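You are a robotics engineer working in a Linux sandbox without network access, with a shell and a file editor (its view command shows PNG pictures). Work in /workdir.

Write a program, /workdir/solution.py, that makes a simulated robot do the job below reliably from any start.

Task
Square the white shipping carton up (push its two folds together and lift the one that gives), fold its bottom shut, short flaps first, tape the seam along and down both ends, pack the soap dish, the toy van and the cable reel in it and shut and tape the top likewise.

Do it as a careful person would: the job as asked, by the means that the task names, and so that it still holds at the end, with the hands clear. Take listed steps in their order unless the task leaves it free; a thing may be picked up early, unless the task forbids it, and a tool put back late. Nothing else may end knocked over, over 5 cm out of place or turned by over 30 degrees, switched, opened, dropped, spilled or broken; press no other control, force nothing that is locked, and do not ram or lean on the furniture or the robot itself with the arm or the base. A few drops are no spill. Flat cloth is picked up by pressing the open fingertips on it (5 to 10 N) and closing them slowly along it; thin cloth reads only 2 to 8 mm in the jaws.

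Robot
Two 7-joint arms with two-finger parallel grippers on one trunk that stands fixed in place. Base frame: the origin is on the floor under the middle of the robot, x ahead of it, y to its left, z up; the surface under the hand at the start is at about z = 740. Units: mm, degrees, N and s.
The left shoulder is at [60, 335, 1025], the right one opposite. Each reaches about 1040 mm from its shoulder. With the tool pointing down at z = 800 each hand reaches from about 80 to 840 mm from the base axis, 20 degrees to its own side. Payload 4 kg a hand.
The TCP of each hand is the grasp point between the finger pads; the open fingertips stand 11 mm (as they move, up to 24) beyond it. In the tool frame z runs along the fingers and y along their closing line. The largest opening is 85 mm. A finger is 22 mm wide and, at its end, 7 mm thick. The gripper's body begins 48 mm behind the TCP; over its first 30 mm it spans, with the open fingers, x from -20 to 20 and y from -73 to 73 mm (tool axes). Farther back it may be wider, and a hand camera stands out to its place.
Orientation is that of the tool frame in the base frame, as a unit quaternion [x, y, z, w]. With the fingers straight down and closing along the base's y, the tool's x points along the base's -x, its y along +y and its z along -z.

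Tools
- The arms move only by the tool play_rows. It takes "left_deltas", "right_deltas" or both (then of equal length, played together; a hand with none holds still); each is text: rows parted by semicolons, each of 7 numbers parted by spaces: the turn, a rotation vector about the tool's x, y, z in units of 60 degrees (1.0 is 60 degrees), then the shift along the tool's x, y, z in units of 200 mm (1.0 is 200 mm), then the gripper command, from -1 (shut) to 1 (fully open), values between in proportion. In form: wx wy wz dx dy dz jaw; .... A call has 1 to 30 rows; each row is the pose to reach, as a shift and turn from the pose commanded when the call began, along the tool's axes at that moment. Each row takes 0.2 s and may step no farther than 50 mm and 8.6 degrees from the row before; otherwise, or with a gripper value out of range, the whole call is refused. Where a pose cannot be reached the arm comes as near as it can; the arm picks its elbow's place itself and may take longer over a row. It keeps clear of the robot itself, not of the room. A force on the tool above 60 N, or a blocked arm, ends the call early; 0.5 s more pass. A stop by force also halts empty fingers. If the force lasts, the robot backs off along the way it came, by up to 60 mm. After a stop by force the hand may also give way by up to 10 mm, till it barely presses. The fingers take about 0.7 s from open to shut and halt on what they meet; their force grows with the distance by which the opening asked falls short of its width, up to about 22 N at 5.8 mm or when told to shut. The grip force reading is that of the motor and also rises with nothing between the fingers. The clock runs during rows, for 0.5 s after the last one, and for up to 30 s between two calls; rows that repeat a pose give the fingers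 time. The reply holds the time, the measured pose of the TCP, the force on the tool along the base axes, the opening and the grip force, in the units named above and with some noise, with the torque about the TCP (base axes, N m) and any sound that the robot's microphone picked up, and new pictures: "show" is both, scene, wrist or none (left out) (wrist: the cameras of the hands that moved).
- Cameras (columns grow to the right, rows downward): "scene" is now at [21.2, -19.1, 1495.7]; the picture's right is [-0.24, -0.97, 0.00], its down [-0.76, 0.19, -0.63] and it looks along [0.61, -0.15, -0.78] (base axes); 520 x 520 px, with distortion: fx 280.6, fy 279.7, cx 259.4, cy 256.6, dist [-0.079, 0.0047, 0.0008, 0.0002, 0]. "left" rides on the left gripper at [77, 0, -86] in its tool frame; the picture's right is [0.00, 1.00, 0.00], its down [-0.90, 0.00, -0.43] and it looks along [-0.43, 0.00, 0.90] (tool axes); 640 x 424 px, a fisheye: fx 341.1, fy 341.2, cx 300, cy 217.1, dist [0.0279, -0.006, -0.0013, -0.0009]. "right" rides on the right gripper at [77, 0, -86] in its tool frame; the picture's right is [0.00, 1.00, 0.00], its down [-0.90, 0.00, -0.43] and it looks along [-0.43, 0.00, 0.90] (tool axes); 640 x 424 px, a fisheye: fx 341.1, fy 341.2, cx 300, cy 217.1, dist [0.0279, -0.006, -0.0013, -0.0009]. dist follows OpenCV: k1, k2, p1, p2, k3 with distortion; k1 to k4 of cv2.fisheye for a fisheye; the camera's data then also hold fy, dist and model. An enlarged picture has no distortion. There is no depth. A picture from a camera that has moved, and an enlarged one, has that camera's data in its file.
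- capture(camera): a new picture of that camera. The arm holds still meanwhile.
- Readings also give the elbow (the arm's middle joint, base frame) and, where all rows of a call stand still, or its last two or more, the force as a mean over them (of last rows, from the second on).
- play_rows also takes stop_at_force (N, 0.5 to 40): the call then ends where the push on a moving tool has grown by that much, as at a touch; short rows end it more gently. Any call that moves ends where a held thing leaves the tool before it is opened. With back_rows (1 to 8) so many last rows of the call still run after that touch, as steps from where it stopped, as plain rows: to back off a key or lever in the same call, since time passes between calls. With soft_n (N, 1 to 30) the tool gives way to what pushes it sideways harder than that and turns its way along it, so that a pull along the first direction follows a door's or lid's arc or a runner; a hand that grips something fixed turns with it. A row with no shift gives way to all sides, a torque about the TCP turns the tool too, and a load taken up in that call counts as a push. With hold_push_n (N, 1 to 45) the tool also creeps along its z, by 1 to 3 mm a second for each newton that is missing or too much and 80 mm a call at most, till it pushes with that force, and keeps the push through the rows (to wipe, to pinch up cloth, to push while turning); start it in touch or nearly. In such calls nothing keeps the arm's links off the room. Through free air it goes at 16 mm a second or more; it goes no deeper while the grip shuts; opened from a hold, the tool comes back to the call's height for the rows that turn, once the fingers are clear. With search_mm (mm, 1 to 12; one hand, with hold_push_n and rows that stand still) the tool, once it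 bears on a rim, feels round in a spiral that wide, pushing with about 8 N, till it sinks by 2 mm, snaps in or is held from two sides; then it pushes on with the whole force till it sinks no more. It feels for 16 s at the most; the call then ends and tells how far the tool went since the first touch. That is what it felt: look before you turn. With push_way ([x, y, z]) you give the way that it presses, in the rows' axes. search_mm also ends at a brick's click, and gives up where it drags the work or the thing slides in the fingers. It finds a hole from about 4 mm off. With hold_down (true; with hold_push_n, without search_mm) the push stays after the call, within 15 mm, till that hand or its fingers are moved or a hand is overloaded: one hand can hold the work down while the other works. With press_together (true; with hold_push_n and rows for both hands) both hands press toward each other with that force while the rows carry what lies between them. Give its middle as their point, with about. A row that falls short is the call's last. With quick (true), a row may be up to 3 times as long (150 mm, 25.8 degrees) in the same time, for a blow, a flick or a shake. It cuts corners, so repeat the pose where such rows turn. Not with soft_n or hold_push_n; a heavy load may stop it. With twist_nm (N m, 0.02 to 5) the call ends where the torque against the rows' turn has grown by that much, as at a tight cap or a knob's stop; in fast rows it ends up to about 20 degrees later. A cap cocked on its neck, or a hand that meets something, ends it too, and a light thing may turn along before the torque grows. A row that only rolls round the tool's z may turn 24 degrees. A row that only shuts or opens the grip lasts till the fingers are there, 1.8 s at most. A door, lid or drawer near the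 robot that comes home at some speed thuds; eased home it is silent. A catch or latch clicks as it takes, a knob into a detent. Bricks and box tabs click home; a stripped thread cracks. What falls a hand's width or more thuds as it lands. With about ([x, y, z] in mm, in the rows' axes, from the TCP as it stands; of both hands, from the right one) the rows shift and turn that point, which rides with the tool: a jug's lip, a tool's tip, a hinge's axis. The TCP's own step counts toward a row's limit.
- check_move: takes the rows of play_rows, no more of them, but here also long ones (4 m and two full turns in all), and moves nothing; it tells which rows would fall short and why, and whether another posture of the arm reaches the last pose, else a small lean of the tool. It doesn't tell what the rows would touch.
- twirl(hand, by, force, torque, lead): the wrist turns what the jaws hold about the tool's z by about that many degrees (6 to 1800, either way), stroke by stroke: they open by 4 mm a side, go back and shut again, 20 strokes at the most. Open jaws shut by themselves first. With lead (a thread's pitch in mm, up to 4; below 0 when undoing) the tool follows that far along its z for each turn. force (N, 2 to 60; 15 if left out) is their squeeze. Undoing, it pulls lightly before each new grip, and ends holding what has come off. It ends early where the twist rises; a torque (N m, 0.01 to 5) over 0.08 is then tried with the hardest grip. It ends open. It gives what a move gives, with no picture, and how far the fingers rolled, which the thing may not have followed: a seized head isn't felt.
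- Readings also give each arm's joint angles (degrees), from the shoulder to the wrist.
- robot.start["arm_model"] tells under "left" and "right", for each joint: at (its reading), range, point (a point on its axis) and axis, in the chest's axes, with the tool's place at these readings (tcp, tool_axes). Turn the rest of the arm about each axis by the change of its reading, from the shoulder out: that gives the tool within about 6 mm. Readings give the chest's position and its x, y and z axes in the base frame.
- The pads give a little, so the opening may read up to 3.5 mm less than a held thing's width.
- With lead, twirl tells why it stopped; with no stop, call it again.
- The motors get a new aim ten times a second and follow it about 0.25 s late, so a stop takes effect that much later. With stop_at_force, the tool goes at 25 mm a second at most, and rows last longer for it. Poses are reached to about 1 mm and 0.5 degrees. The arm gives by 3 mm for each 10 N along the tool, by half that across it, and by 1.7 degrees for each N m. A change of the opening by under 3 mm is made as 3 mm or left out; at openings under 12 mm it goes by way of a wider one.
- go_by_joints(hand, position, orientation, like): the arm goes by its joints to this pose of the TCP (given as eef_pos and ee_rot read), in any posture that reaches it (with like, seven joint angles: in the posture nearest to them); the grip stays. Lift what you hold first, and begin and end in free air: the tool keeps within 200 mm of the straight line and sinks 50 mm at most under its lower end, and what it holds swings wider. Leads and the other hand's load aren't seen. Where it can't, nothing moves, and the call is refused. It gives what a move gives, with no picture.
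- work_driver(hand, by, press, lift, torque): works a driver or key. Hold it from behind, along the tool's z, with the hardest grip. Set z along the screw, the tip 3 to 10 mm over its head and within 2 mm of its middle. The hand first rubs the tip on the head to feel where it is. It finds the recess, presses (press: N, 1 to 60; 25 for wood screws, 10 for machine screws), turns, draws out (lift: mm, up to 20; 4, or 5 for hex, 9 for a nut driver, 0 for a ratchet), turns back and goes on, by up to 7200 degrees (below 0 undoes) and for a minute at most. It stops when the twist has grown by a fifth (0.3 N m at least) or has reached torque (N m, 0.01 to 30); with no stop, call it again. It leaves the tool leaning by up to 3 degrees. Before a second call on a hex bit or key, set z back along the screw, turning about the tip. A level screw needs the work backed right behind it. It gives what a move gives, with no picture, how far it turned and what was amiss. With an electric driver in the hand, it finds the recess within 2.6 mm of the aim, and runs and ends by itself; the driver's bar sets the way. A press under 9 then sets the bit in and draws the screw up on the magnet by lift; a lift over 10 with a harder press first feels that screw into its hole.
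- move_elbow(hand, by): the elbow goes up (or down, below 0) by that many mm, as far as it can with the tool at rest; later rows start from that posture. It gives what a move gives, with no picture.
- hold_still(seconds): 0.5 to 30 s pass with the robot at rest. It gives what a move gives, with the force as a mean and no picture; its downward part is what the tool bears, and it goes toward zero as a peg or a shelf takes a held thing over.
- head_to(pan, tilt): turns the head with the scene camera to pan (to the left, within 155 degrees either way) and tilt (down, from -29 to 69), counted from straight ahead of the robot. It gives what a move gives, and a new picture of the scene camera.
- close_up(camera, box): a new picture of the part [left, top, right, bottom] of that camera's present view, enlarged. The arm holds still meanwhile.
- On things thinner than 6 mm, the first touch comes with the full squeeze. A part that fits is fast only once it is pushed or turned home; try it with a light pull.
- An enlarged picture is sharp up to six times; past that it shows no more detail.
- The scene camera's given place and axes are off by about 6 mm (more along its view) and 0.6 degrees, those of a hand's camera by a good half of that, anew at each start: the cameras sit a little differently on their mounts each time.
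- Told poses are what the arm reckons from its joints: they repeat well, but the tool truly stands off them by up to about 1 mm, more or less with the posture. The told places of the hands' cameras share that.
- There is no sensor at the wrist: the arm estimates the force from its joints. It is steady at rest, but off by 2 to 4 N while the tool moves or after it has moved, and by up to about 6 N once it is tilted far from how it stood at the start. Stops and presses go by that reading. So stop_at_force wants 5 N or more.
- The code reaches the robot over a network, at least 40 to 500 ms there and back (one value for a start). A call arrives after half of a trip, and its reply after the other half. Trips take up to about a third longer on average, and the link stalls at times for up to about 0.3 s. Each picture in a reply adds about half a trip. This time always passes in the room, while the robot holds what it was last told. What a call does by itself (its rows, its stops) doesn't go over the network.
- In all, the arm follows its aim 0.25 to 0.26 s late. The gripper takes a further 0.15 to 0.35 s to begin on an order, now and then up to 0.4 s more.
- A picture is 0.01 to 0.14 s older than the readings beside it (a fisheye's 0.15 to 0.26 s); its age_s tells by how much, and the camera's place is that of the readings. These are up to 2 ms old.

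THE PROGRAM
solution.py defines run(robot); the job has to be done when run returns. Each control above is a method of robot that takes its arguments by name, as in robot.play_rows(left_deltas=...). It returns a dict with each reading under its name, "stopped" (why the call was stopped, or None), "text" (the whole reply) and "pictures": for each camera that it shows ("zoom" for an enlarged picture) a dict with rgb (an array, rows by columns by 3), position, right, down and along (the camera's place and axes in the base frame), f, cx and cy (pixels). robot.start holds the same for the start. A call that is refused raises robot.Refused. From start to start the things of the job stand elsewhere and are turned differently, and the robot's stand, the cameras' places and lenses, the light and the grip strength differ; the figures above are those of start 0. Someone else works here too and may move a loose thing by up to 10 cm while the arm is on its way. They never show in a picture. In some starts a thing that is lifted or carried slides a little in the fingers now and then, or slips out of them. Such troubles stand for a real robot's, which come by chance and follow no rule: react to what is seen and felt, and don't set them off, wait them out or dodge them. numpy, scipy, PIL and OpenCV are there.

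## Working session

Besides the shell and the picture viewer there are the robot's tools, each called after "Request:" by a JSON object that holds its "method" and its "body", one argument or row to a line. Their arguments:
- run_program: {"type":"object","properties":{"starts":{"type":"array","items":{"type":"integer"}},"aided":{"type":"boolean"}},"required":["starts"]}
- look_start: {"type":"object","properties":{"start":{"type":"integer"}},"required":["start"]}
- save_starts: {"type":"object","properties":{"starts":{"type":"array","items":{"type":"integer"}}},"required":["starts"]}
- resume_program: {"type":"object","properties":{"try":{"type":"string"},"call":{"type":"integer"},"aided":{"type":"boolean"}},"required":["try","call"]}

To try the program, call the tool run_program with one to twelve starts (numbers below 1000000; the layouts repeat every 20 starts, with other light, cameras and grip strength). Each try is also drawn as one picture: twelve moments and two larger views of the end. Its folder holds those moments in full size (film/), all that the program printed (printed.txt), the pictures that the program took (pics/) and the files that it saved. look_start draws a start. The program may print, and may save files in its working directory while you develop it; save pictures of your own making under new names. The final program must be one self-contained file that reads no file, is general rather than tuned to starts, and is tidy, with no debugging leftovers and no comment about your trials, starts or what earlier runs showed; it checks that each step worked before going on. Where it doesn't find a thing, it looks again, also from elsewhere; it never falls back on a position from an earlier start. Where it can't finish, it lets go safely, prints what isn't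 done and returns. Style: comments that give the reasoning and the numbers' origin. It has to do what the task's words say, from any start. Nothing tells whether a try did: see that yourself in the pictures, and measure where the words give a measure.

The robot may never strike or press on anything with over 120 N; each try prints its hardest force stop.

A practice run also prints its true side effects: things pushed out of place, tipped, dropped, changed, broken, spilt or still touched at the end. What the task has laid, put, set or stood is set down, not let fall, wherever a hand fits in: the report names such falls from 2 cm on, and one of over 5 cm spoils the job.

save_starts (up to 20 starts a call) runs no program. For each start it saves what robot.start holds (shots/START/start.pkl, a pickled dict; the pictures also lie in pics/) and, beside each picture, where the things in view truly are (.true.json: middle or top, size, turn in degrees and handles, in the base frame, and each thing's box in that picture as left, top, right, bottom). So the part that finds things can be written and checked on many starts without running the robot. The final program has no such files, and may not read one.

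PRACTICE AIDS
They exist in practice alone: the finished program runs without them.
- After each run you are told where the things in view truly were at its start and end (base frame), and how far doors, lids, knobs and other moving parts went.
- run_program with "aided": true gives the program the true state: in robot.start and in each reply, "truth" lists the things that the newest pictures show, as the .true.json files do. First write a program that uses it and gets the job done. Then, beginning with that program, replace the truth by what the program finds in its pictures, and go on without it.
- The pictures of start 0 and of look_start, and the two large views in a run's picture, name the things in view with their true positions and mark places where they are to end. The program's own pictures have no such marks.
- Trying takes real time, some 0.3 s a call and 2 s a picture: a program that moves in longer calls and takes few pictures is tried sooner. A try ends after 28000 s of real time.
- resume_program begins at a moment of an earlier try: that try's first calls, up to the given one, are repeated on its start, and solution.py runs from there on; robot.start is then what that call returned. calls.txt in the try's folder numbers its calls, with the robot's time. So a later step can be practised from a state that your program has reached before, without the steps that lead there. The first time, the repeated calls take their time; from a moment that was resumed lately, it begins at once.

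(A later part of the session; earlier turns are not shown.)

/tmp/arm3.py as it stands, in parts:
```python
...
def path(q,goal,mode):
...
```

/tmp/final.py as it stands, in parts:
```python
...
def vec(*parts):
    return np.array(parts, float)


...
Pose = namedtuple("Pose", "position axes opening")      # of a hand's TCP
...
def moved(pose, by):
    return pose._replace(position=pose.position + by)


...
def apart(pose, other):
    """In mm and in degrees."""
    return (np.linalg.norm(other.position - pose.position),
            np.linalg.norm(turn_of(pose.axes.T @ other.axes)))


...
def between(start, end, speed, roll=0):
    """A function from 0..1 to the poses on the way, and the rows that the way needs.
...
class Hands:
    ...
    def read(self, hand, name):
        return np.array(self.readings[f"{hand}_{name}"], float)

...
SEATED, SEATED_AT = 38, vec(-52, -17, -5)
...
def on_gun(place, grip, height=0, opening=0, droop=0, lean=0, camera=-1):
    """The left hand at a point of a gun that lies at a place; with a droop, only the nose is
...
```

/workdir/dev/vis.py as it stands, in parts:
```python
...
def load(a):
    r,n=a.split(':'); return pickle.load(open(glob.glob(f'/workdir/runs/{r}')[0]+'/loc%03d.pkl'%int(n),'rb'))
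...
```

```bash
cd /workdir; for s in 75 76 77 78 82; do echo "--- $s"; grep -B4 -A1 "TROUBLE.*left hand.*left the tool" runs/053_start$s/log.txt | cut -c1-190; grep "LOC.*tape gun" runs/053_start$s/log.txt | cut -c1-120 | awk 'NF>16' | head -4; done; grep -A14 "LOC.*tape gun 1 guess .470" runs/053_start78/log.txt | head -24 | cut -c1-220;  grep -A8 "LOC.*tape gun 1 guess .470" runs/053_start82/log.txt | head -10 | cut -c1-220
```

```text
--- 75
394 t818 JOINTS left [476 434 1187] [6 -1 3 89 24 72 -19]
395 t821 JOINTS left [457 431 1172] [-24 5 -20 81 14 84 -9]
396 t822 JOINTS left [444 422 1165] [-40 12 -32 73 4 95 0]
   TEXT 397 heard: thud / stopped in row 14 (left hand): the held thing left the tool; the commanded pose is now the measured one
!! TROUBLE 397 put_back:1254 travel:660 go:1695 go:584 stopped in row 14 (left hand): the held thing left the tool; the commanded pose is now the measured one
397 t826 travel | L p[483 404 1170] e[0.0 0.0 0.0] F[-1.0 2.6 0.5] M[-0.4 -0.0 0.1] w0 q[-42 23 -52 64 17 101 89]
  LOC 44 tape gun 1 guess [373 189 180 0 180] seen [385.0 187.4 180.7 0.0 180.0] 0.42
  LOC 48 tape gun 1 guess [414 508 89 0 180] seen [420.8 504.6 89.3 0.0 180.0] 0.44
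  LOC 50 tape gun 1 guess [416 425 270 0 0] seen [425.1 424.9 272.2 0.0 0.0] 0.52
  LOC 52 tape gun 1 guess [539 428 12 0 0] seen [546.1 429.6 13.1 0.0 0.0] 0.51
--- 76
166 t362 JOINTS left [517 430 1230] [-22 11 -11 63 1 89 5]
167 t363 JOINTS left [517 431 1229] [-30 13 -22 60 2 92 2]
168 t365 JOINTS left [516 431 1230] [-38 16 -33 58 4 95 -0]
   TEXT 169 heard: thud / stopped in row 5 (left hand): the held thing left the tool; the commanded pose is now the measured one
!! TROUBLE 169 put_back:1254 travel:660 go:1695 go:584 stopped in row 5 (left hand): the held thing left the tool; the commanded pose is now the measured one
169 t366 travel | L p[502 420 1221] e[0.0 0.0 0.0] F[-0.3 2.1 -1.5] M[-0.1 -0.1 -0.2] w0 q[-40 15 -38 61 6 95 26]
  LOC 21 tape gun 1 guess [603 299 192 0 180] seen [618.0 298.5 191.8 0.0 180.0] 0.53
  LOC 23 tape gun 1 guess [411 495 90 0 180] seen [418.8 494.2 89.7 0.0 180.0] 0.49
  LOC 25 tape gun 1 guess [413 419 269 0 0] seen [420.2 416.6 271.0 0.0 0.0] 0.73
  LOC 27 tape gun 1 guess [451 381 355 0 0] seen [456.8 379.1 356.0 0.0 0.0] 0.59
--- 77
158 t344 JOINTS left [511 360 1235] [88 -47 71 89 5 62 15]
159 t345 JOINTS left [471 407 1258] [69 -36 62 90 5 65 13]
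   TEXT 160 heard: thud / stopped (left hand): the held thing left the tool; the commanded pose is now the measured one
160 t347 JOINTS left [457 440 1276] [53 -26 55 87 5 68 13]
!! TROUBLE 160 attempt:1649 tape:1397 put_back:1253 unwind:636 stopped (left hand): the held thing left the tool; the commanded pose is now the measured one
161 t348 grip | L p[457 440 1276] e[-0.2 0.3 -0.3] F[1.0 1.1 -0.4] M[-0.2 -0.2 -0.1] w0 q[53 -26 55 87 5 68 13]
  LOC 21 tape gun 1 guess [398 298 68 0 180] seen [393.2 301.4 66.0 0.0 180.0] 0.65
  LOC 23 tape gun 1 guess [425 490 90 0 180] seen [422.7 491.4 88.2 0.0 180.0] 0.60
  LOC 25 tape gun 1 guess [427 419 270 0 0] seen [422.3 421.9 270.7 0.0 0.0] 0.76
  LOC 27 tape gun 1 guess [496 533 353 0 0] seen [492.2 536.9 352.5 0.0 0.0] 0.61
--- 78
387 t870 JOINTS left [518 296 1226] [103 -51 63 87 23 67 1]
388 t872 JOINTS left [472 415 1252] [83 -54 56 88 21 70 2]
   TEXT 389 heard: thud / stopped (left hand): the held thing left the tool; the commanded pose is now the measured one
389 t874 JOINTS left [436 408 1272] [72 -45 49 90 20 71 1]
!! TROUBLE 389 attempt:1649 tape:1397 put_back:1253 unwind:636 stopped (left hand): the held thing left the tool; the commanded pose is now the measured one
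390 t875 grip | L p[436 409 1272] e[0.3 1.0 -0.4] F[-2.0 -1.0 1.4] M[0.5 -0.1 0.1] w0 q[72 -45 49 90 20 71 1]
  LOC 45 tape gun 1 guess [395 241 52 0 0] seen [380.6 242.9 51.5 0.0 0.0] 0.86
  LOC 47 tape gun 1 guess [395 241 52 0 0] seen [380.4 242.8 51.6 0.0 0.0] 0.83
  LOC 49 tape gun 1 guess [395 241 52 0 0] seen [380.4 242.8 51.6 0.0 0.0] 0.86
  LOC 51 tape gun 1 guess [395 241 52 0 0] seen [380.5 243.1 51.5 0.0 0.0] 0.82
--- 82
151 t349 unwind | L p[549 196 1229] e[0.7 -0.1 -1.2] F[-2.2 0.2 -5.8] M[-0.2 -0.4 -0.0] w22 q[112 -35 88 85 -10 59 26]
152 t351 JOINTS left [510 299 1224] [92 -40 79 90 -8 62 24]
   TEXT 153 heard: thud / stopped (left hand): the held thing left the tool; the commanded pose is now the measured one
153 t353 JOINTS left [485 362 1253] [73 -32 70 90 -8 64 22]
!! TROUBLE 153 attempt:1649 tape:1397 put_back:1253 unwind:636 stopped (left hand): the held thing left the tool; the commanded pose is now the measured one
154 t354 grip | L p[485 362 1252] e[0.1 0.2 -0.7] F[-1.2 0.6 -0.9] M[-0.3 -0.1 0.1] w0 q[73 -32 70 90 -8 64 22]
  LOC 21 tape gun 1 guess [367 154 47 0 0] seen [370.3 158.0 46.3 0.0 0.0] 0.75
  LOC 23 tape gun 1 guess [364 159 42 0 0] seen [367.5 162.8 41.8 0.0 0.0] 0.86
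  LOC 25 tape gun 1 guess [364 159 42 0 0] seen [367.4 163.1 41.8 0.0 0.0] 0.86
  LOC 27 tape gun 1 guess [364 159 42 0 0] seen [367.5 163.0 41.8 0.0 0.0] 0.86
  LOC 44 tape gun 1 guess [470 380 0] seen [395.1 241.0 52.0 0.0 0.0] 0.86
412 t936 travel | L p[435 241 1119] e[-0.3 -0.1 -1.0] F[-1.0 -1.3 -0.7] M[0.2 -0.1 -0.0] w85 q[-17 13 -39 81 8 89 -22]
  GUN None
  LOC 45 tape gun 1 guess [395 241 52 0 0] seen [380.6 242.9 51.5 0.0 0.0] 0.86
   TEXT 415 stopped in row 13 (left hand): the force on the tool passed its limit at 138 N (the readings are from after the stop); the commanded pose is now the measured one
!! TROUBLE 415 take_handle:1101 travel:660 go:1695 go:582 stopped in row 13 (left hand): the force on the tool passed its limit at 138 N (the readings are from after the stop); the commanded pose is now the measured one
415 t942 travel | L p[324 131 858] e[0.0 0.0 0.0] F[-1.2 0.5 0.9] M[-0.1 -0.0 -0.1] w55 q[11 24 -33 122 20 40 -110]
416 t943 retreat | L p[325 130 898] e[0.7 -0.5 0.1] F[-0.1 -0.9 1.1] M[0.1 -0.3 -0.1] w55 q[8 20 -36 119 15 47 -105] | R p[391 -390 1191] e[0.3 -0.0 0.3] F[1.5 1.3 2.3] M[-0.3 0.3 0.1] w71 q[-16 5 -7 74 2 102 3]
417 t944 travel | R p[388 -390 1150] e[-0.8 0.4 -0.1] F[0.2 1.8 2.5] M[-0.2 0.2 -0.0] w71 q[-16 4 -7 83 1 95 3]
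418 t948 travel | L p[390 392 1150] e[1.2 1.0 -0.6] F[-1.8 -1.1 1.3] M[0.1 -0.2 -0.1] w55 q[-38 6 -32 82 4 95 0]
419 t949 travel | L p[390 392 1150] e[1.2 0.7 -0.7] F[-1.8 -1.2 1.3] M[0.1 -0.2 -0.1] w55 q[-38 6 -32 82 4 95 0] | R p[388 -390 1150] e[-0.7 0.4 -0.1] F[-0.4 1.5 2.3] M[-0.2 0.0 -0.0] w71 q[-16 4 -7 83 1 95 3]
  GUN None
  LOC 46 tape gun 1 guess [470 380 0] seen [395.1 240.9 51.9 0.0 0.0] 0.87
423 t980 travel | L p[436 241 1120] e[1.4 -0.1 -0.4] F[-0.7 -0.1 0.9] M[-0.1 -0.0 -0.1] w85 q[-17 13 -39 81 8 89 -22]
  GUN None
  LOC 47 tape gun 1 guess [395 241 52 0 0] seen [380.4 242.8 51.6 0.0 0.0] 0.83
   TEXT 426 stopped in row 13 (left hand): the force on the tool passed its limit at 139 N (the readings are from after the stop); the commanded pose is now the measured one
!! TROUBLE 426 take_handle:1101 travel:660 go:1695 go:582 stopped in row 13 (left hand): the force on the tool passed its limit at 139 N (the readings are from after the stop); the commanded pose is now the measured one
426 t986 travel | L p[324 129 859] e[0.0 0.0 0.0] F[-2.1 0.1 4.1] M[-0.1 -0.3 -0.1] w55 q[11 24 -34 122 20 40 -110]
427 t988 retreat | L p[325 129 899] e[0.1 0.4 -0.3] F[-0.2 -0.8 1.2] M[0.1 0.0 -0.3] w55 q[8 20 -36 118 15 47 -105] | R p[389 -390 1191] e[-0.4 -0.5 0.2] F[1.6 0.2 0.8] M[-0.1 0.5 -0.0] w71 q[-16 5 -7 75 2 102 3]
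428 t989 travel | R p[389 -391 1150] e[-0.3 -0.3 -0.3] F[0.1 0.5 -0.6] M[-0.3 0.2 0.1] w71 q[-16 4 -7 83 1 95 3]
429 t993 travel | L p[389 391 1151] e[0.0 -0.2 -0.0] F[-0.7 -1.5 0.5] M[0.1 0.0 -0.1] w55 q[-37 6 -31 82 4 95 0]
430 t994 travel | L p[389 391 1151] e[0.0 -0.1 -0.0] F[-0.7 -1.5 0.4] M[0.1 -0.0 -0.1] w55 q[-37 6 -31 82 4 95 0] | R p[389 -391 1150] e[-0.3 -0.3 -0.3] F[0.3 0.0 1.1] M[-0.1 0.2 0.1] w71 q[-16 4 -7 83 1 95 3]
  GUN None
  LOC 20 tape gun 1 guess [470 380 0] seen [367.4 154.0 46.9 0.0 0.0] 0.84
176 t415 travel | L p[407 154 1120] e[-0.6 -0.4 0.0] F[-1.9 1.5 -0.8] M[-0.3 -0.1 -0.1] w85 q[-7 15 -45 80 10 89 -37]
  GUN None
  LOC 21 tape gun 1 guess [367 154 47 0 0] seen [370.3 158.0 46.3 0.0 0.0] 0.75
   TEXT 179 stopped in row 12 (left hand): the force on the tool passed its limit at 77 N (the readings are from after the stop); the commanded pose is now the measured one
!! TROUBLE 179 take_handle:1101 travel:660 go:1695 go:582 stopped in row 12 (left hand): the force on the tool passed its limit at 77 N (the readings are from after the stop); the commanded pose is now the measured one
179 t421 travel | L p[317 39 899] e[0.0 0.0 0.0] F[-0.7 -1.3 2.7] M[-0.3 0.1 0.2] w66 q[30 20 -25 115 14 42 -110]
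180 t423 retreat | L p[313 43 938] e[-0.5 1.3 -0.5] F[-1.1 1.9 -0.7] M[-0.3 -0.1 -0.0] w55 q[28 16 -26 112 11 49 -107] | R p[391 -391 1190] e[-0.1 -0.2 -0.7] F[-0.7 0.2 -1.2] M[-0.1 -0.1 0.1] w70 q[-20 6 -12 74 2 102 2]
181 t424 travel | R p[389 -391 1150] e[0.2 -0.1 -0.4] F[0.2 0.2 0.2] M[-0.1 0.2 0.3] w70 q[-20 5 -12 82 2 95 2]
--
```

View /workdir/runs/053_start78/film.png

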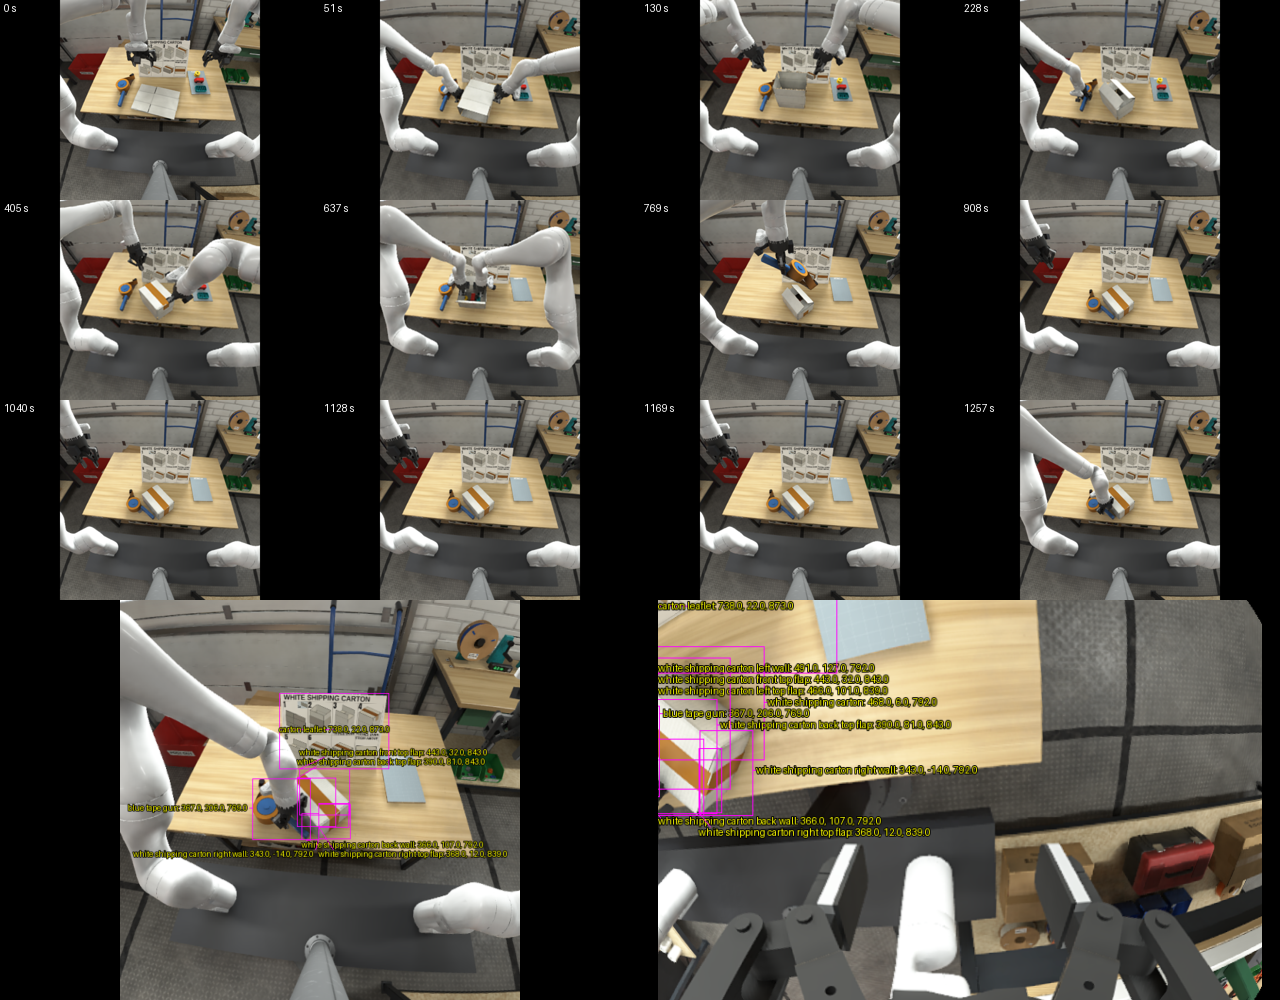

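View /workdir/runs/053_start82/film.png

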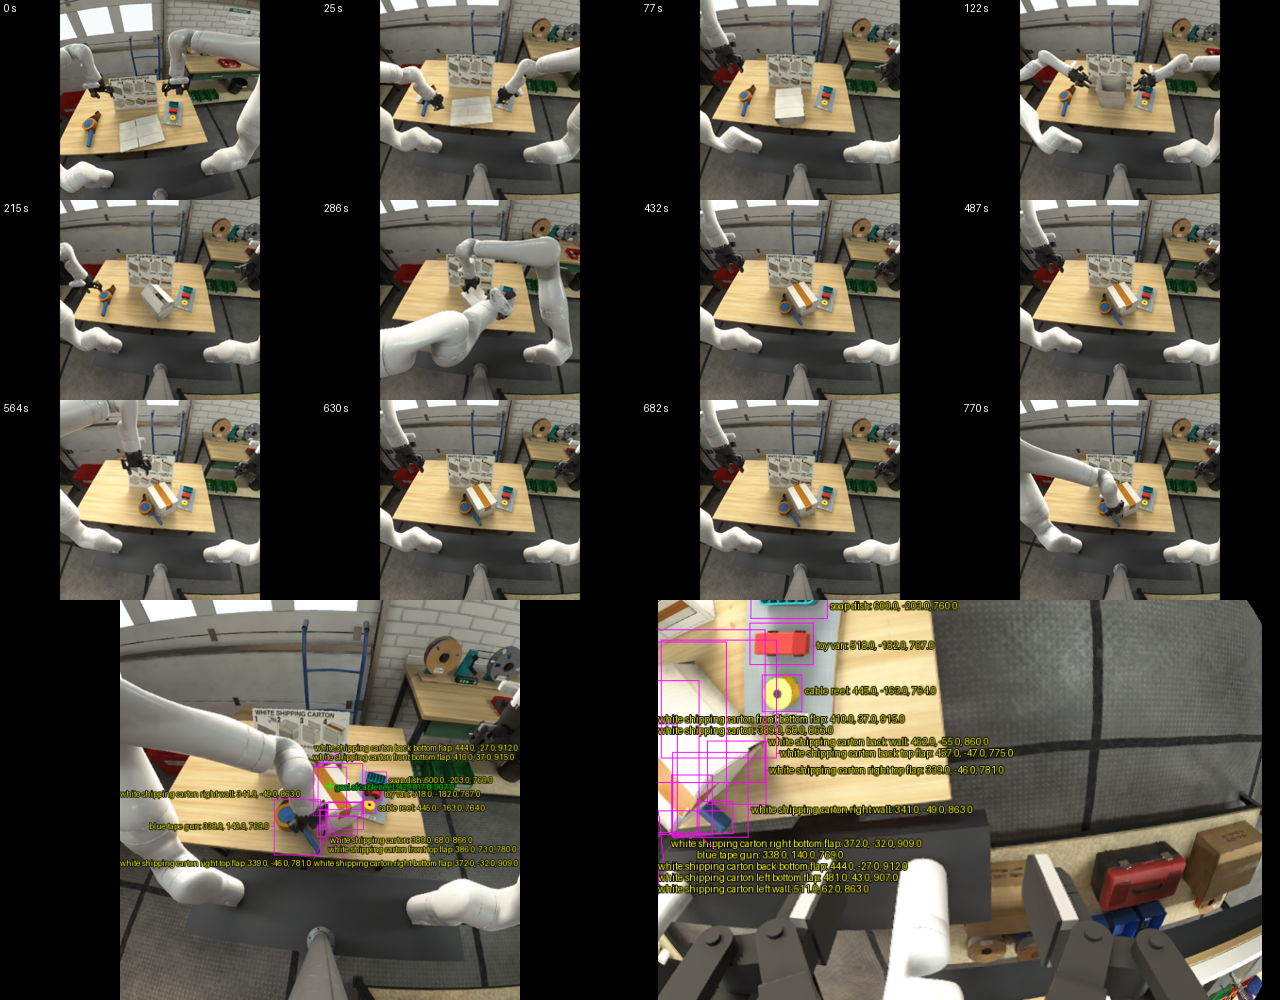

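```bash
cd /workdir
for f in runs/0{48,49,50,52,53}_*/log.txt; do awk -v f=${f:5:11} '/TROUBLE.*left hand.*left the tool/{t=$4; getline; match($0,/\[[-0-9 ]*\]/); p=substr($0,RSTART,RLENGTH); w=1} w&&/LOC.*tape gun/{match($0,/seen .*/); print f,t,p,substr($0,RSTART); w=0}' $f; done
for f in runs/0{50,53}_*/log.txt; do awk -v f=${f:5:11} '/ cut \| L/{w=1} w&&/lay_strip \| L/{match($0,/p\[[-0-9 ]*\]/); p=substr($0,RSTART,RLENGTH); match($0,/q\[[-0-9 ]*\]/); print f,p,substr($0,RSTART,RLENGTH); w=0}' $f; done > /tmp/ends.txt; cat /tmp/ends.txt; grep -n "class Arm" -A32 dev/lib0.py; grep -A25 "roller does not meet" runs/053_start76/log.txt | head -5 | cut -c1-200;  grep -B28 "roller does not meet" runs/053_start76/log.txt | cut -c1-170 | sed -n '1,8p;24,29p'
```

```text
048_start21 put_back:1212 [429 411 1170] seen [387.9 558.3 306.9 24.3 -90.0] 0.75
048_start21 turn_over:1134 [393 349 1048] seen [540.8 285.9 278.2 0.0 180.0] 0.56
048_start29 tape:1351 [432 411 923] seen [478.6 394.8 19.8 0.0 0.0] 0.82
048_start29 seat:1194 [409 289 1170] seen [348.6 459.2 8.0 0.0 180.0] 0.65
050_start61 attempt:1634 [479 435 1188] seen [591.1 576.8 160.5 0.0 0.0] 0.88
050_start63 seat:1216 [419 351 1170] seen [401.3 341.3 64.1 0.0 0.0] 0.91
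050_start63 seat:1216 [437 452 924] seen [502.9 445.4 35.0 0.0 180.0] 0.76
052_start61 f:1772 [475 435 1186] seen [471.3 317.6 165.3 0.0 180.0] 0.62
053_start75 put_back:1254 [483 404 1170] seen [373.2 189.0 179.7 0.0 180.0] 0.53
053_start76 put_back:1254 [502 420 1221] seen [603.4 299.2 191.9 0.0 180.0] 0.54
053_start77 attempt:1649 [457 440 1276] seen [398.4 298.2 67.8 0.0 180.0] 0.55
053_start78 attempt:1649 [436 409 1272] seen [395.1 241.0 52.0 0.0 0.0] 0.86
053_start82 attempt:1649 [485 362 1252] seen [367.4 154.0 46.9 0.0 0.0] 0.84
050_start60 p[575 195 1176] q[116 -45 86 91 4 49 21]
050_start60 p[578 196 1107] q[122 -33 114 98 150 -48 -125]
050_start61 p[569 196 1175] q[115 -45 85 92 4 50 20]
050_start61 p[568 197 1109] q[-45 25 -43 98 132 -54 -111]
050_start63 p[551 232 1174] q[108 -47 79 95 10 51 15]
050_start63 p[563 222 1106] q[115 -33 110 100 151 -48 -125]
050_start64 p[541 200 1176] q[110 -36 91 93 -10 54 31]
050_start64 p[552 198 1108] q[119 -66 69 100 42 53 -8]
050_start65 p[564 230 1178] q[110 -42 87 91 -1 53 25]
050_start65 p[572 222 1110] q[2 20 27 97 113 -78 -99]
050_start66 p[575 189 1178] q[119 -32 105 89 -21 55 41]
050_start66 p[568 196 1105] q[-18 19 -4 98 118 -66 -102]
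050_start67 p[566 196 1178] q[115 -45 84 91 6 51 19]
050_start67 p[569 198 1110] q[118 -33 110 100 152 -46 -126]
050_start68 p[565 194 1178] q[114 -48 80 94 10 47 15]
050_start68 p[564 198 1109] q[119 -32 111 99 152 -48 -126]
050_start69 p[557 200 1178] q[112 -44 83 93 4 50 20]
050_start69 p[568 196 1109] q[118 -33 110 100 152 -46 -126]
050_start70 p[566 193 1175] q[114 -40 89 92 -2 49 24]
050_start70 p[569 198 1107] q[120 -32 114 99 150 -48 -124]
050_start71 p[566 195 1175] q[112 -41 87 94 -2 47 23]
050_start71 p[571 198 1108] q[-42 24 -38 98 130 -56 -110]
053_start72 p[539 234 1177] q[106 -49 75 97 13 50 11]
053_start72 p[552 221 1108] q[111 -32 108 104 148 -46 -122]
053_start73 p[567 194 1178] q[118 -30 106 88 -23 58 42]
053_start73 p[569 198 1109] q[-46 25 -46 98 134 -53 -113]
053_start74 p[559 232 1177] q[109 -48 79 94 11 50 14]
053_start74 p[561 236 1108] q[-42 21 -30 99 127 -61 -107]
053_start75 p[566 194 1177] q[115 -50 78 94 14 48 12]
053_start75 p[568 198 1106] q[121 -30 119 101 141 -49 -116]
053_start76 p[556 187 1176] q[113 -35 94 94 -14 50 35]
053_start76 p[547 196 1108] q[13 18 37 103 110 -78 -95]
053_start77 p[560 255 1175] q[107 -47 81 93 7 52 18]
053_start77 p[551 261 1109] q[-3 17 27 103 112 -77 -95]
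053_start78 p[554 207 1177] q[111 -47 79 95 10 48 15]
053_start78 p[567 194 1108] q[120 -61 76 97 32 51 1]
053_start79 p[535 209 1175] q[108 -38 87 95 -7 52 28]
053_start79 p[548 196 1108] q[115 -32 108 103 151 -46 -126]
053_start80 p[586 183 1177] q[10 20 30 85 -66 83 68]
053_start80 p[580 199 1106] q[-21 22 -11 93 125 -66 -109]
053_start81 p[565 193 1177] q[115 -36 96 90 -12 53 33]
053_start81 p[570 197 1108] q[126 -28 124 96 145 -54 -120]
053_start82 p[548 196 1176] q[111 -38 90 94 -9 51 30]
053_start83 p[561 220 1176] q[111 -49 78 94 13 50 13]
053_start83 p[564 220 1109] q[114 -31 111 102 148 -47 -123]
126:class Arm:
127-    def __init__(s,start,h):
128-        m=start['arm_model'][h]; s.q0=np.array(m['at']); s.lim=np.array(m['range']); o=np.array(start['chest position']); A=np.array(start['chest axes']).T
129-        s.pt=np.array(m['point'])@A.T+o; s.ax=np.array([unit(a) for a in m['axis']])@A.T; s.p=A@np.array(m['tcp'])+o; s.R=A@Rot.from_matrix(np.array(m['tool_axes']).T).as_matrix()
130-    def fk(s,q):
131-        R=np.eye(3); t=np.zeros(3); pts=[]; axs=[]
132-        Rs=Rot.from_rotvec(s.ax*np.radians(q-s.q0)[:,None]).as_matrix()
133-        for i in range(7):
134-            pts.append(R@s.pt[i]+t); axs.append(R@s.ax[i])
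135-            t=t+R@(s.pt[i]-Rs[i]@s.pt[i]); R=R@Rs[i]
136-        return R@s.p+t,R@s.R,np.array(pts),np.array(axs)
137-    def ik(s,p,R,q,margin=3,it=60):
138-        q=np.array(q,float); lo=s.lim[:,0]+margin; hi=s.lim[:,1]-margin
139-        for _ in range(it):
140-            pp,RR,pts,axs=s.fk(q); e=np.r_[(p-pp)/300,np.radians(rvec(R@RR.T))]
141-            if np.linalg.norm(e)<1e-3: break
142-            J=np.vstack([np.cross(axs,pp-pts).T/300,axs.T])
143-            for k in range(2):
144-                dq=np.degrees(J.T@np.linalg.solve(J@J.T+1e-3*np.eye(6),e))
145-                bad=((q>=hi-1e-6)&(dq>0))|((q<=lo+1e-6)&(dq<0))
146-                if not bad.any(): break
147-                J=J*~bad
148-            q=np.clip(q+dq*min(1,15/max(np.abs(dq).max(),1e-9)),lo,hi)
149-        return q,np.linalg.norm(e)*300
150-def report(b,tag='',cam='scene',keys=None):
151-    b.truth={}
152-    if cam: b.shot(cam)
153-    o=tag+': '
154-    for k,t in b.truth.items():
155-        if 'now' in t and (keys is None or any(w in k for w in keys)): o+='%s=%.1f '%(''.join(w[:2] for w in k.split()),t['now'])
156-    for k in ('white shipping carton','inside'):
157-        if k in b.truth: t=b.truth[k]; o+=' %s %s yaw %s tilt %s'%(k[:6],t.get('centre',t.get('top')),t.get('yaw'),t.get('tilt'))
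158-    print(o)
!! TROUBLE 480 attempt:1649 tape:1395 lay_strip:1359 roll:1320 the roller does not meet the carton
481 t1100 grip | L p[567 211 966] e[3.0 1.3 -0.7] F[-0.4 1.4 -4.0] M[0.5 -0.2 0.2] w22 q[120 -93 81 98 35 53 -4]
483 t1102 retreat | L p[562 249 980] e[2.8 1.1 0.2] F[-1.8 -0.5 -4.4] M[0.3 -0.3 0.1] w22 q[117 -93 79 95 33 58 -2] | R p[337 15 905] e[-0.0 0.1 0.6] F[0.9 -1.2 -2.8] M[-0.0 0.2 0.1] w60 q[25 32 -40 9
484 t1106 travel | R p[388 -393 1150] e[-1.2 -1.5 -1.1] F[-0.3 -1.4 -0.5] M[-0.1 -0.0 0.2] w60 q[-26 5 -17 83 2 95 2]
   TEXT 485 heard: snap
454 t1067 lay_strip | R p[337 14 923] e[-1.3 0.7 -0.4] F[0.9 -0.7 0.3] M[-0.1 0.1 0.2] w70 q[25 31 -40 97 23 60 -30]
455 t1069 hold_down | R p[337 13 863] e[-0.8 0.1 9.8] F[-2.4 -3.9 19.0] M[-0.5 0.2 0.2] w61 q[26 36 -38 102 28 51 -34]
   TEXT 456 heard: rip / stopped in row 5 (right hand): the held thing left the tool; the commanded pose is now the measured one
   TEXT 457 heard: rip
457 t1074 roll | L p[538 187 1023] e[1.3 1.2 3.8] F[-1.5 -0.8 2.9] M[-0.8 0.6 0.0] w22 q[119 -79 77 108 41 44 -9]
458 t1078 lay_strip | L p[600 242 962] e[1.4 1.2 0.1] F[-0.9 0.5 -4.1] M[0.3 -0.2 0.1] w22 q[122 -94 80 88 33 60 1]
459 t1079 roll | L p[597 240 967] e[1.7 1.9 0.0] F[-0.8 0.7 -4.9] M[0.3 -0.3 0.0] w22 q[122 -94 80 89 33 59 0]
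460 t1080 roll | L p[596 238 968] e[1.6 1.6 0.6] F[-0.8 0.8 -4.8] M[0.1 -0.2 0.0] w22 q[122 -93 80 89 33 59 0]
476 t1095 roll | L p[573 217 966] e[2.5 1.4 -0.5] F[0.2 1.4 -3.7] M[0.3 -0.0 -0.2] w22 q[120 -93 81 96 34 54 -2]
477 t1096 roll | L p[572 216 966] e[3.3 1.4 -0.4] F[-0.8 1.5 -4.0] M[0.3 -0.2 0.0] w22 q[120 -93 81 96 34 54 -2]
478 t1097 roll | L p[570 214 967] e[2.6 1.4 -0.1] F[-1.4 0.8 -4.0] M[0.4 -0.2 0.1] w22 q[120 -93 81 97 34 53 -3]
479 t1098 roll | L p[569 213 967] e[3.2 1.3 0.0] F[-0.6 0.7 -4.7] M[0.2 -0.1 0.2] w22 q[120 -93 81 97 34 53 -3]
480 t1099 roll | L p[567 212 966] e[3.0 1.4 -0.9] F[-0.5 1.4 -4.1] M[0.5 -0.1 0.2] w22 q[120 -93 81 98 35 53 -4]
!! TROUBLE 480 attempt:1649 tape:1395 lay_strip:1359 roll:1320 the roller does not meet the carton
```

```bash
cd /workdir && cat > dev/e18.py <<'EOF'
import sys; sys.path.insert(0,'/workdir/dev')
import glob,pickle,re,lib0
src=open('/workdir/dev/vis.py').read().split("if __name__")[0]; exec(src)
np.set_printoptions(precision=0)
st=pickle.load(open('/workdir/shots/1/start.pkl','rb')); arm=lib0.Arm(st,'left')
Q=[(116,-45,86,91,4,49,21),(118,-30,106,88,-23,58,42),(122,-33,114,98,150,-48,-125),(-45,25,-43,98,132,-54,-111),(119,-66,69,100,42,53,-8),(13,18,37,103,110,-78,-95),(10,20,30,85,-66,83,68)]
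for head in (250,270,290,310):
  print('heading',head)
  for q in Q:
    q=vec(*q); p,R,_,_=arm.fk(q); a=Pose(p,R,0)
    b=on_gun(vec(430,455,head),SEATED_AT,0,0,2,-36)['left']
    out=[];m=99;E=0
    for s,e in ((a,moved(b,Z*200)),(moved(b,Z*200),b)):
        f,n=between(s,e,100)
        for k in range(n):
            t=f((k+1)/n); q,err=arm.ik(t.position,t.axes,q); E=max(E,err); m=min(m,(np.minimum(q-arm.lim[:,0],arm.lim[:,1]-q)).min())
        out.append(q.copy())
    print('  ',np.round(apart(a,b)),*out,'margin %.0f err %.0f'%(m,E),'elbow',arm.fk(q)[2][3])
print(b)
EOF
python3 dev/e18.py
```

```text
heading 250
   [532. 121.] [116. -46. 136.  75.   5.  95. -48.] [119. -63. 142.  84.  13.  72. -45.] margin 22 err 0 elbow [ 253.  649. 1221.]
   [536. 121.] [125. -42. 154.  75.  -5.  95. -39.] [126. -59. 157.  83.   0.  71. -34.] margin 18 err 0 elbow [ 286.  609. 1246.]
   [485. 121.] [ 120.  -34.  172.   95.  159.  -81. -172.] [ 123.  -53.  172.  102.  155.  -54. -172.] margin 3 err 156 elbow [ 259.  599. 1280.]
   [476. 121.] [  -6.   52.   70.   81.  134. -114. -172.] [  -8.   72.   64.   84.  120. -103. -167.] margin 3 err 22 elbow [ 458.  393. 1147.]
   [472. 120.] [108. -57. 109.  76.  21.  98. -65.] [110. -73. 119.  84.  33.  78. -63.] margin 19 err 0 elbow [ 208.  704. 1151.]
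   [471. 122.] [  -6.   52.   70.   81.  134. -114. -172.] [  -8.   72.   64.   84.  120. -103. -167.] margin 3 err 22 elbow [ 458.  393. 1147.]
   [546. 121.] [-12.  48.  55.  75. -41. 112.  -4.] [-14.  65.  49.  84. -50.  92.   6.] margin 5 err 0 elbow [ 431.  428. 1199.]
heading 270
   [536. 134.] [106. -39. 136.  88.  -4.  82. -57.] [110. -58. 144.  96.   5.  58. -52.] margin 31 err 0 elbow [ 199.  658. 1250.]
   [539. 134.] [116. -35. 154.  88. -12.  84. -47.] [118. -54. 158.  96.  -8.  59. -40.] margin 17 err 0 elbow [ 236.  621. 1273.]
   [489. 134.] [ 110.  -29.  172.  115.  144.  -66. -172.] [ 118.  -50.  172.  117.  137.  -40. -172.] margin 3 err 168 elbow [ 229.  606. 1295.]
   [480. 134.] [  -5.   53.   82.   96.  127. -114. -172.] [  -7.   76.   74.   97.  109. -109. -170.] margin 3 err 39 elbow [ 466.  393. 1118.]
   [475. 133.] [ 96. -52. 108.  88.  14.  83. -77.] [100. -69. 121.  96.  28.  62. -74.] margin 34 err 0 elbow [ 142.  713. 1179.]
   [474. 134.] [  -5.   53.   82.   96.  127. -114. -172.] [  -7.   76.   74.   97.  109. -109. -170.] margin 3 err 39 elbow [ 466.  393. 1118.]
   [550. 134.] [-13.  43.  58.  88. -45. 105. -13.] [-17.  61.  49.  96. -58.  87.   1.] margin 12 err 0 elbow [ 414.  445. 1222.]
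heading 290
   [536. 147.] [ 95. -32. 134. 102. -12.  69. -64.] [102. -54. 144. 110.  -3.  41. -58.] margin 31 err 0 elbow [ 148.  657. 1275.]
   [539. 148.] [107. -27. 153. 101. -21.  73. -54.] [110. -50. 156. 110. -18.  44. -43.] margin 19 err 0 elbow [ 187.  626. 1296.]
   [489. 147.] [ 105.  -26.  172.  132.  126.  -53. -172.] [ 115.  -49.  172.  126.  120.  -34. -172.] margin 3 err 160 elbow [ 211.  607. 1304.]
   [480. 147.] [  -5.   54.   91.  112.  123. -114. -172.] [  -7.   80.   81.  111.  101. -114. -172.] margin 3 err 56 elbow [ 471.  395. 1091.]
   [475. 146.] [ 83. -46. 106. 102.   8.  68. -87.] [ 92. -64. 124. 110.  24.  44. -84.] margin 35 err 0 elbow [  88.  705. 1214.]
   [474. 148.] [  -5.   54.   91.  112.  123. -114. -172.] [  -7.   80.   81.  111.  101. -114. -172.] margin 3 err 56 elbow [ 471.  395. 1091.]
   [550. 148.] [-12.  35.  61. 102. -49.  97. -23.] [-20.  57.  49. 110. -66.  81.  -2.] margin 20 err 0 elbow [ 394.  458. 1247.]
heading 310
   [532. 161.] [ 84. -23. 130. 116. -22.  57. -69.] [ 95. -52. 141. 125. -14.  22. -61.] margin 20 err 0 elbow [ 104.  656. 1288.]
   [535. 162.] [ 97. -18. 149. 115. -30.  61. -60.] [101. -48. 151. 125. -31.  25. -43.] margin 20 err 0 elbow [ 135.  634. 1306.]
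   [485. 161.] [ 111.  -23.  172.  141.  113.  -56. -172.] [ 113.  -47.  172.  133.  102.  -31. -172.] margin 3 err 141 elbow [ 198.  603. 1315.]
   [476. 161.] [  -7.   54.   99.  128.  121. -114. -172.] [  -9.   78.   83.  127.   98. -114. -172.] margin 3 err 111 elbow [ 467.  405. 1105.]
   [471. 161.] [ 71. -38. 102. 116.   2.  51. -96.] [ 88. -58. 129. 125.  18.  22. -93.] margin 20 err 0 elbow [  61.  686. 1250.]
   [469. 162.] [  -7.   54.   99.  128.  121. -114. -172.] [  -9.   78.   83.  127.   98. -114. -172.] margin 3 err 111 elbow [ 467.  405. 1105.]
   [546. 162.] [ -8.  26.  64. 116. -52.  84. -35.] [-22.  53.  48. 125. -77.  74.  -4.] margin 20 err 0 elbow [ 373.  465. 1272.]
Pose(position=array([384., 483., 771.]), axes=array([[-1.,  1.,  0.],
       [ 1.,  1., -0.],
       [-1., -0., -1.]]), opening=0)
```

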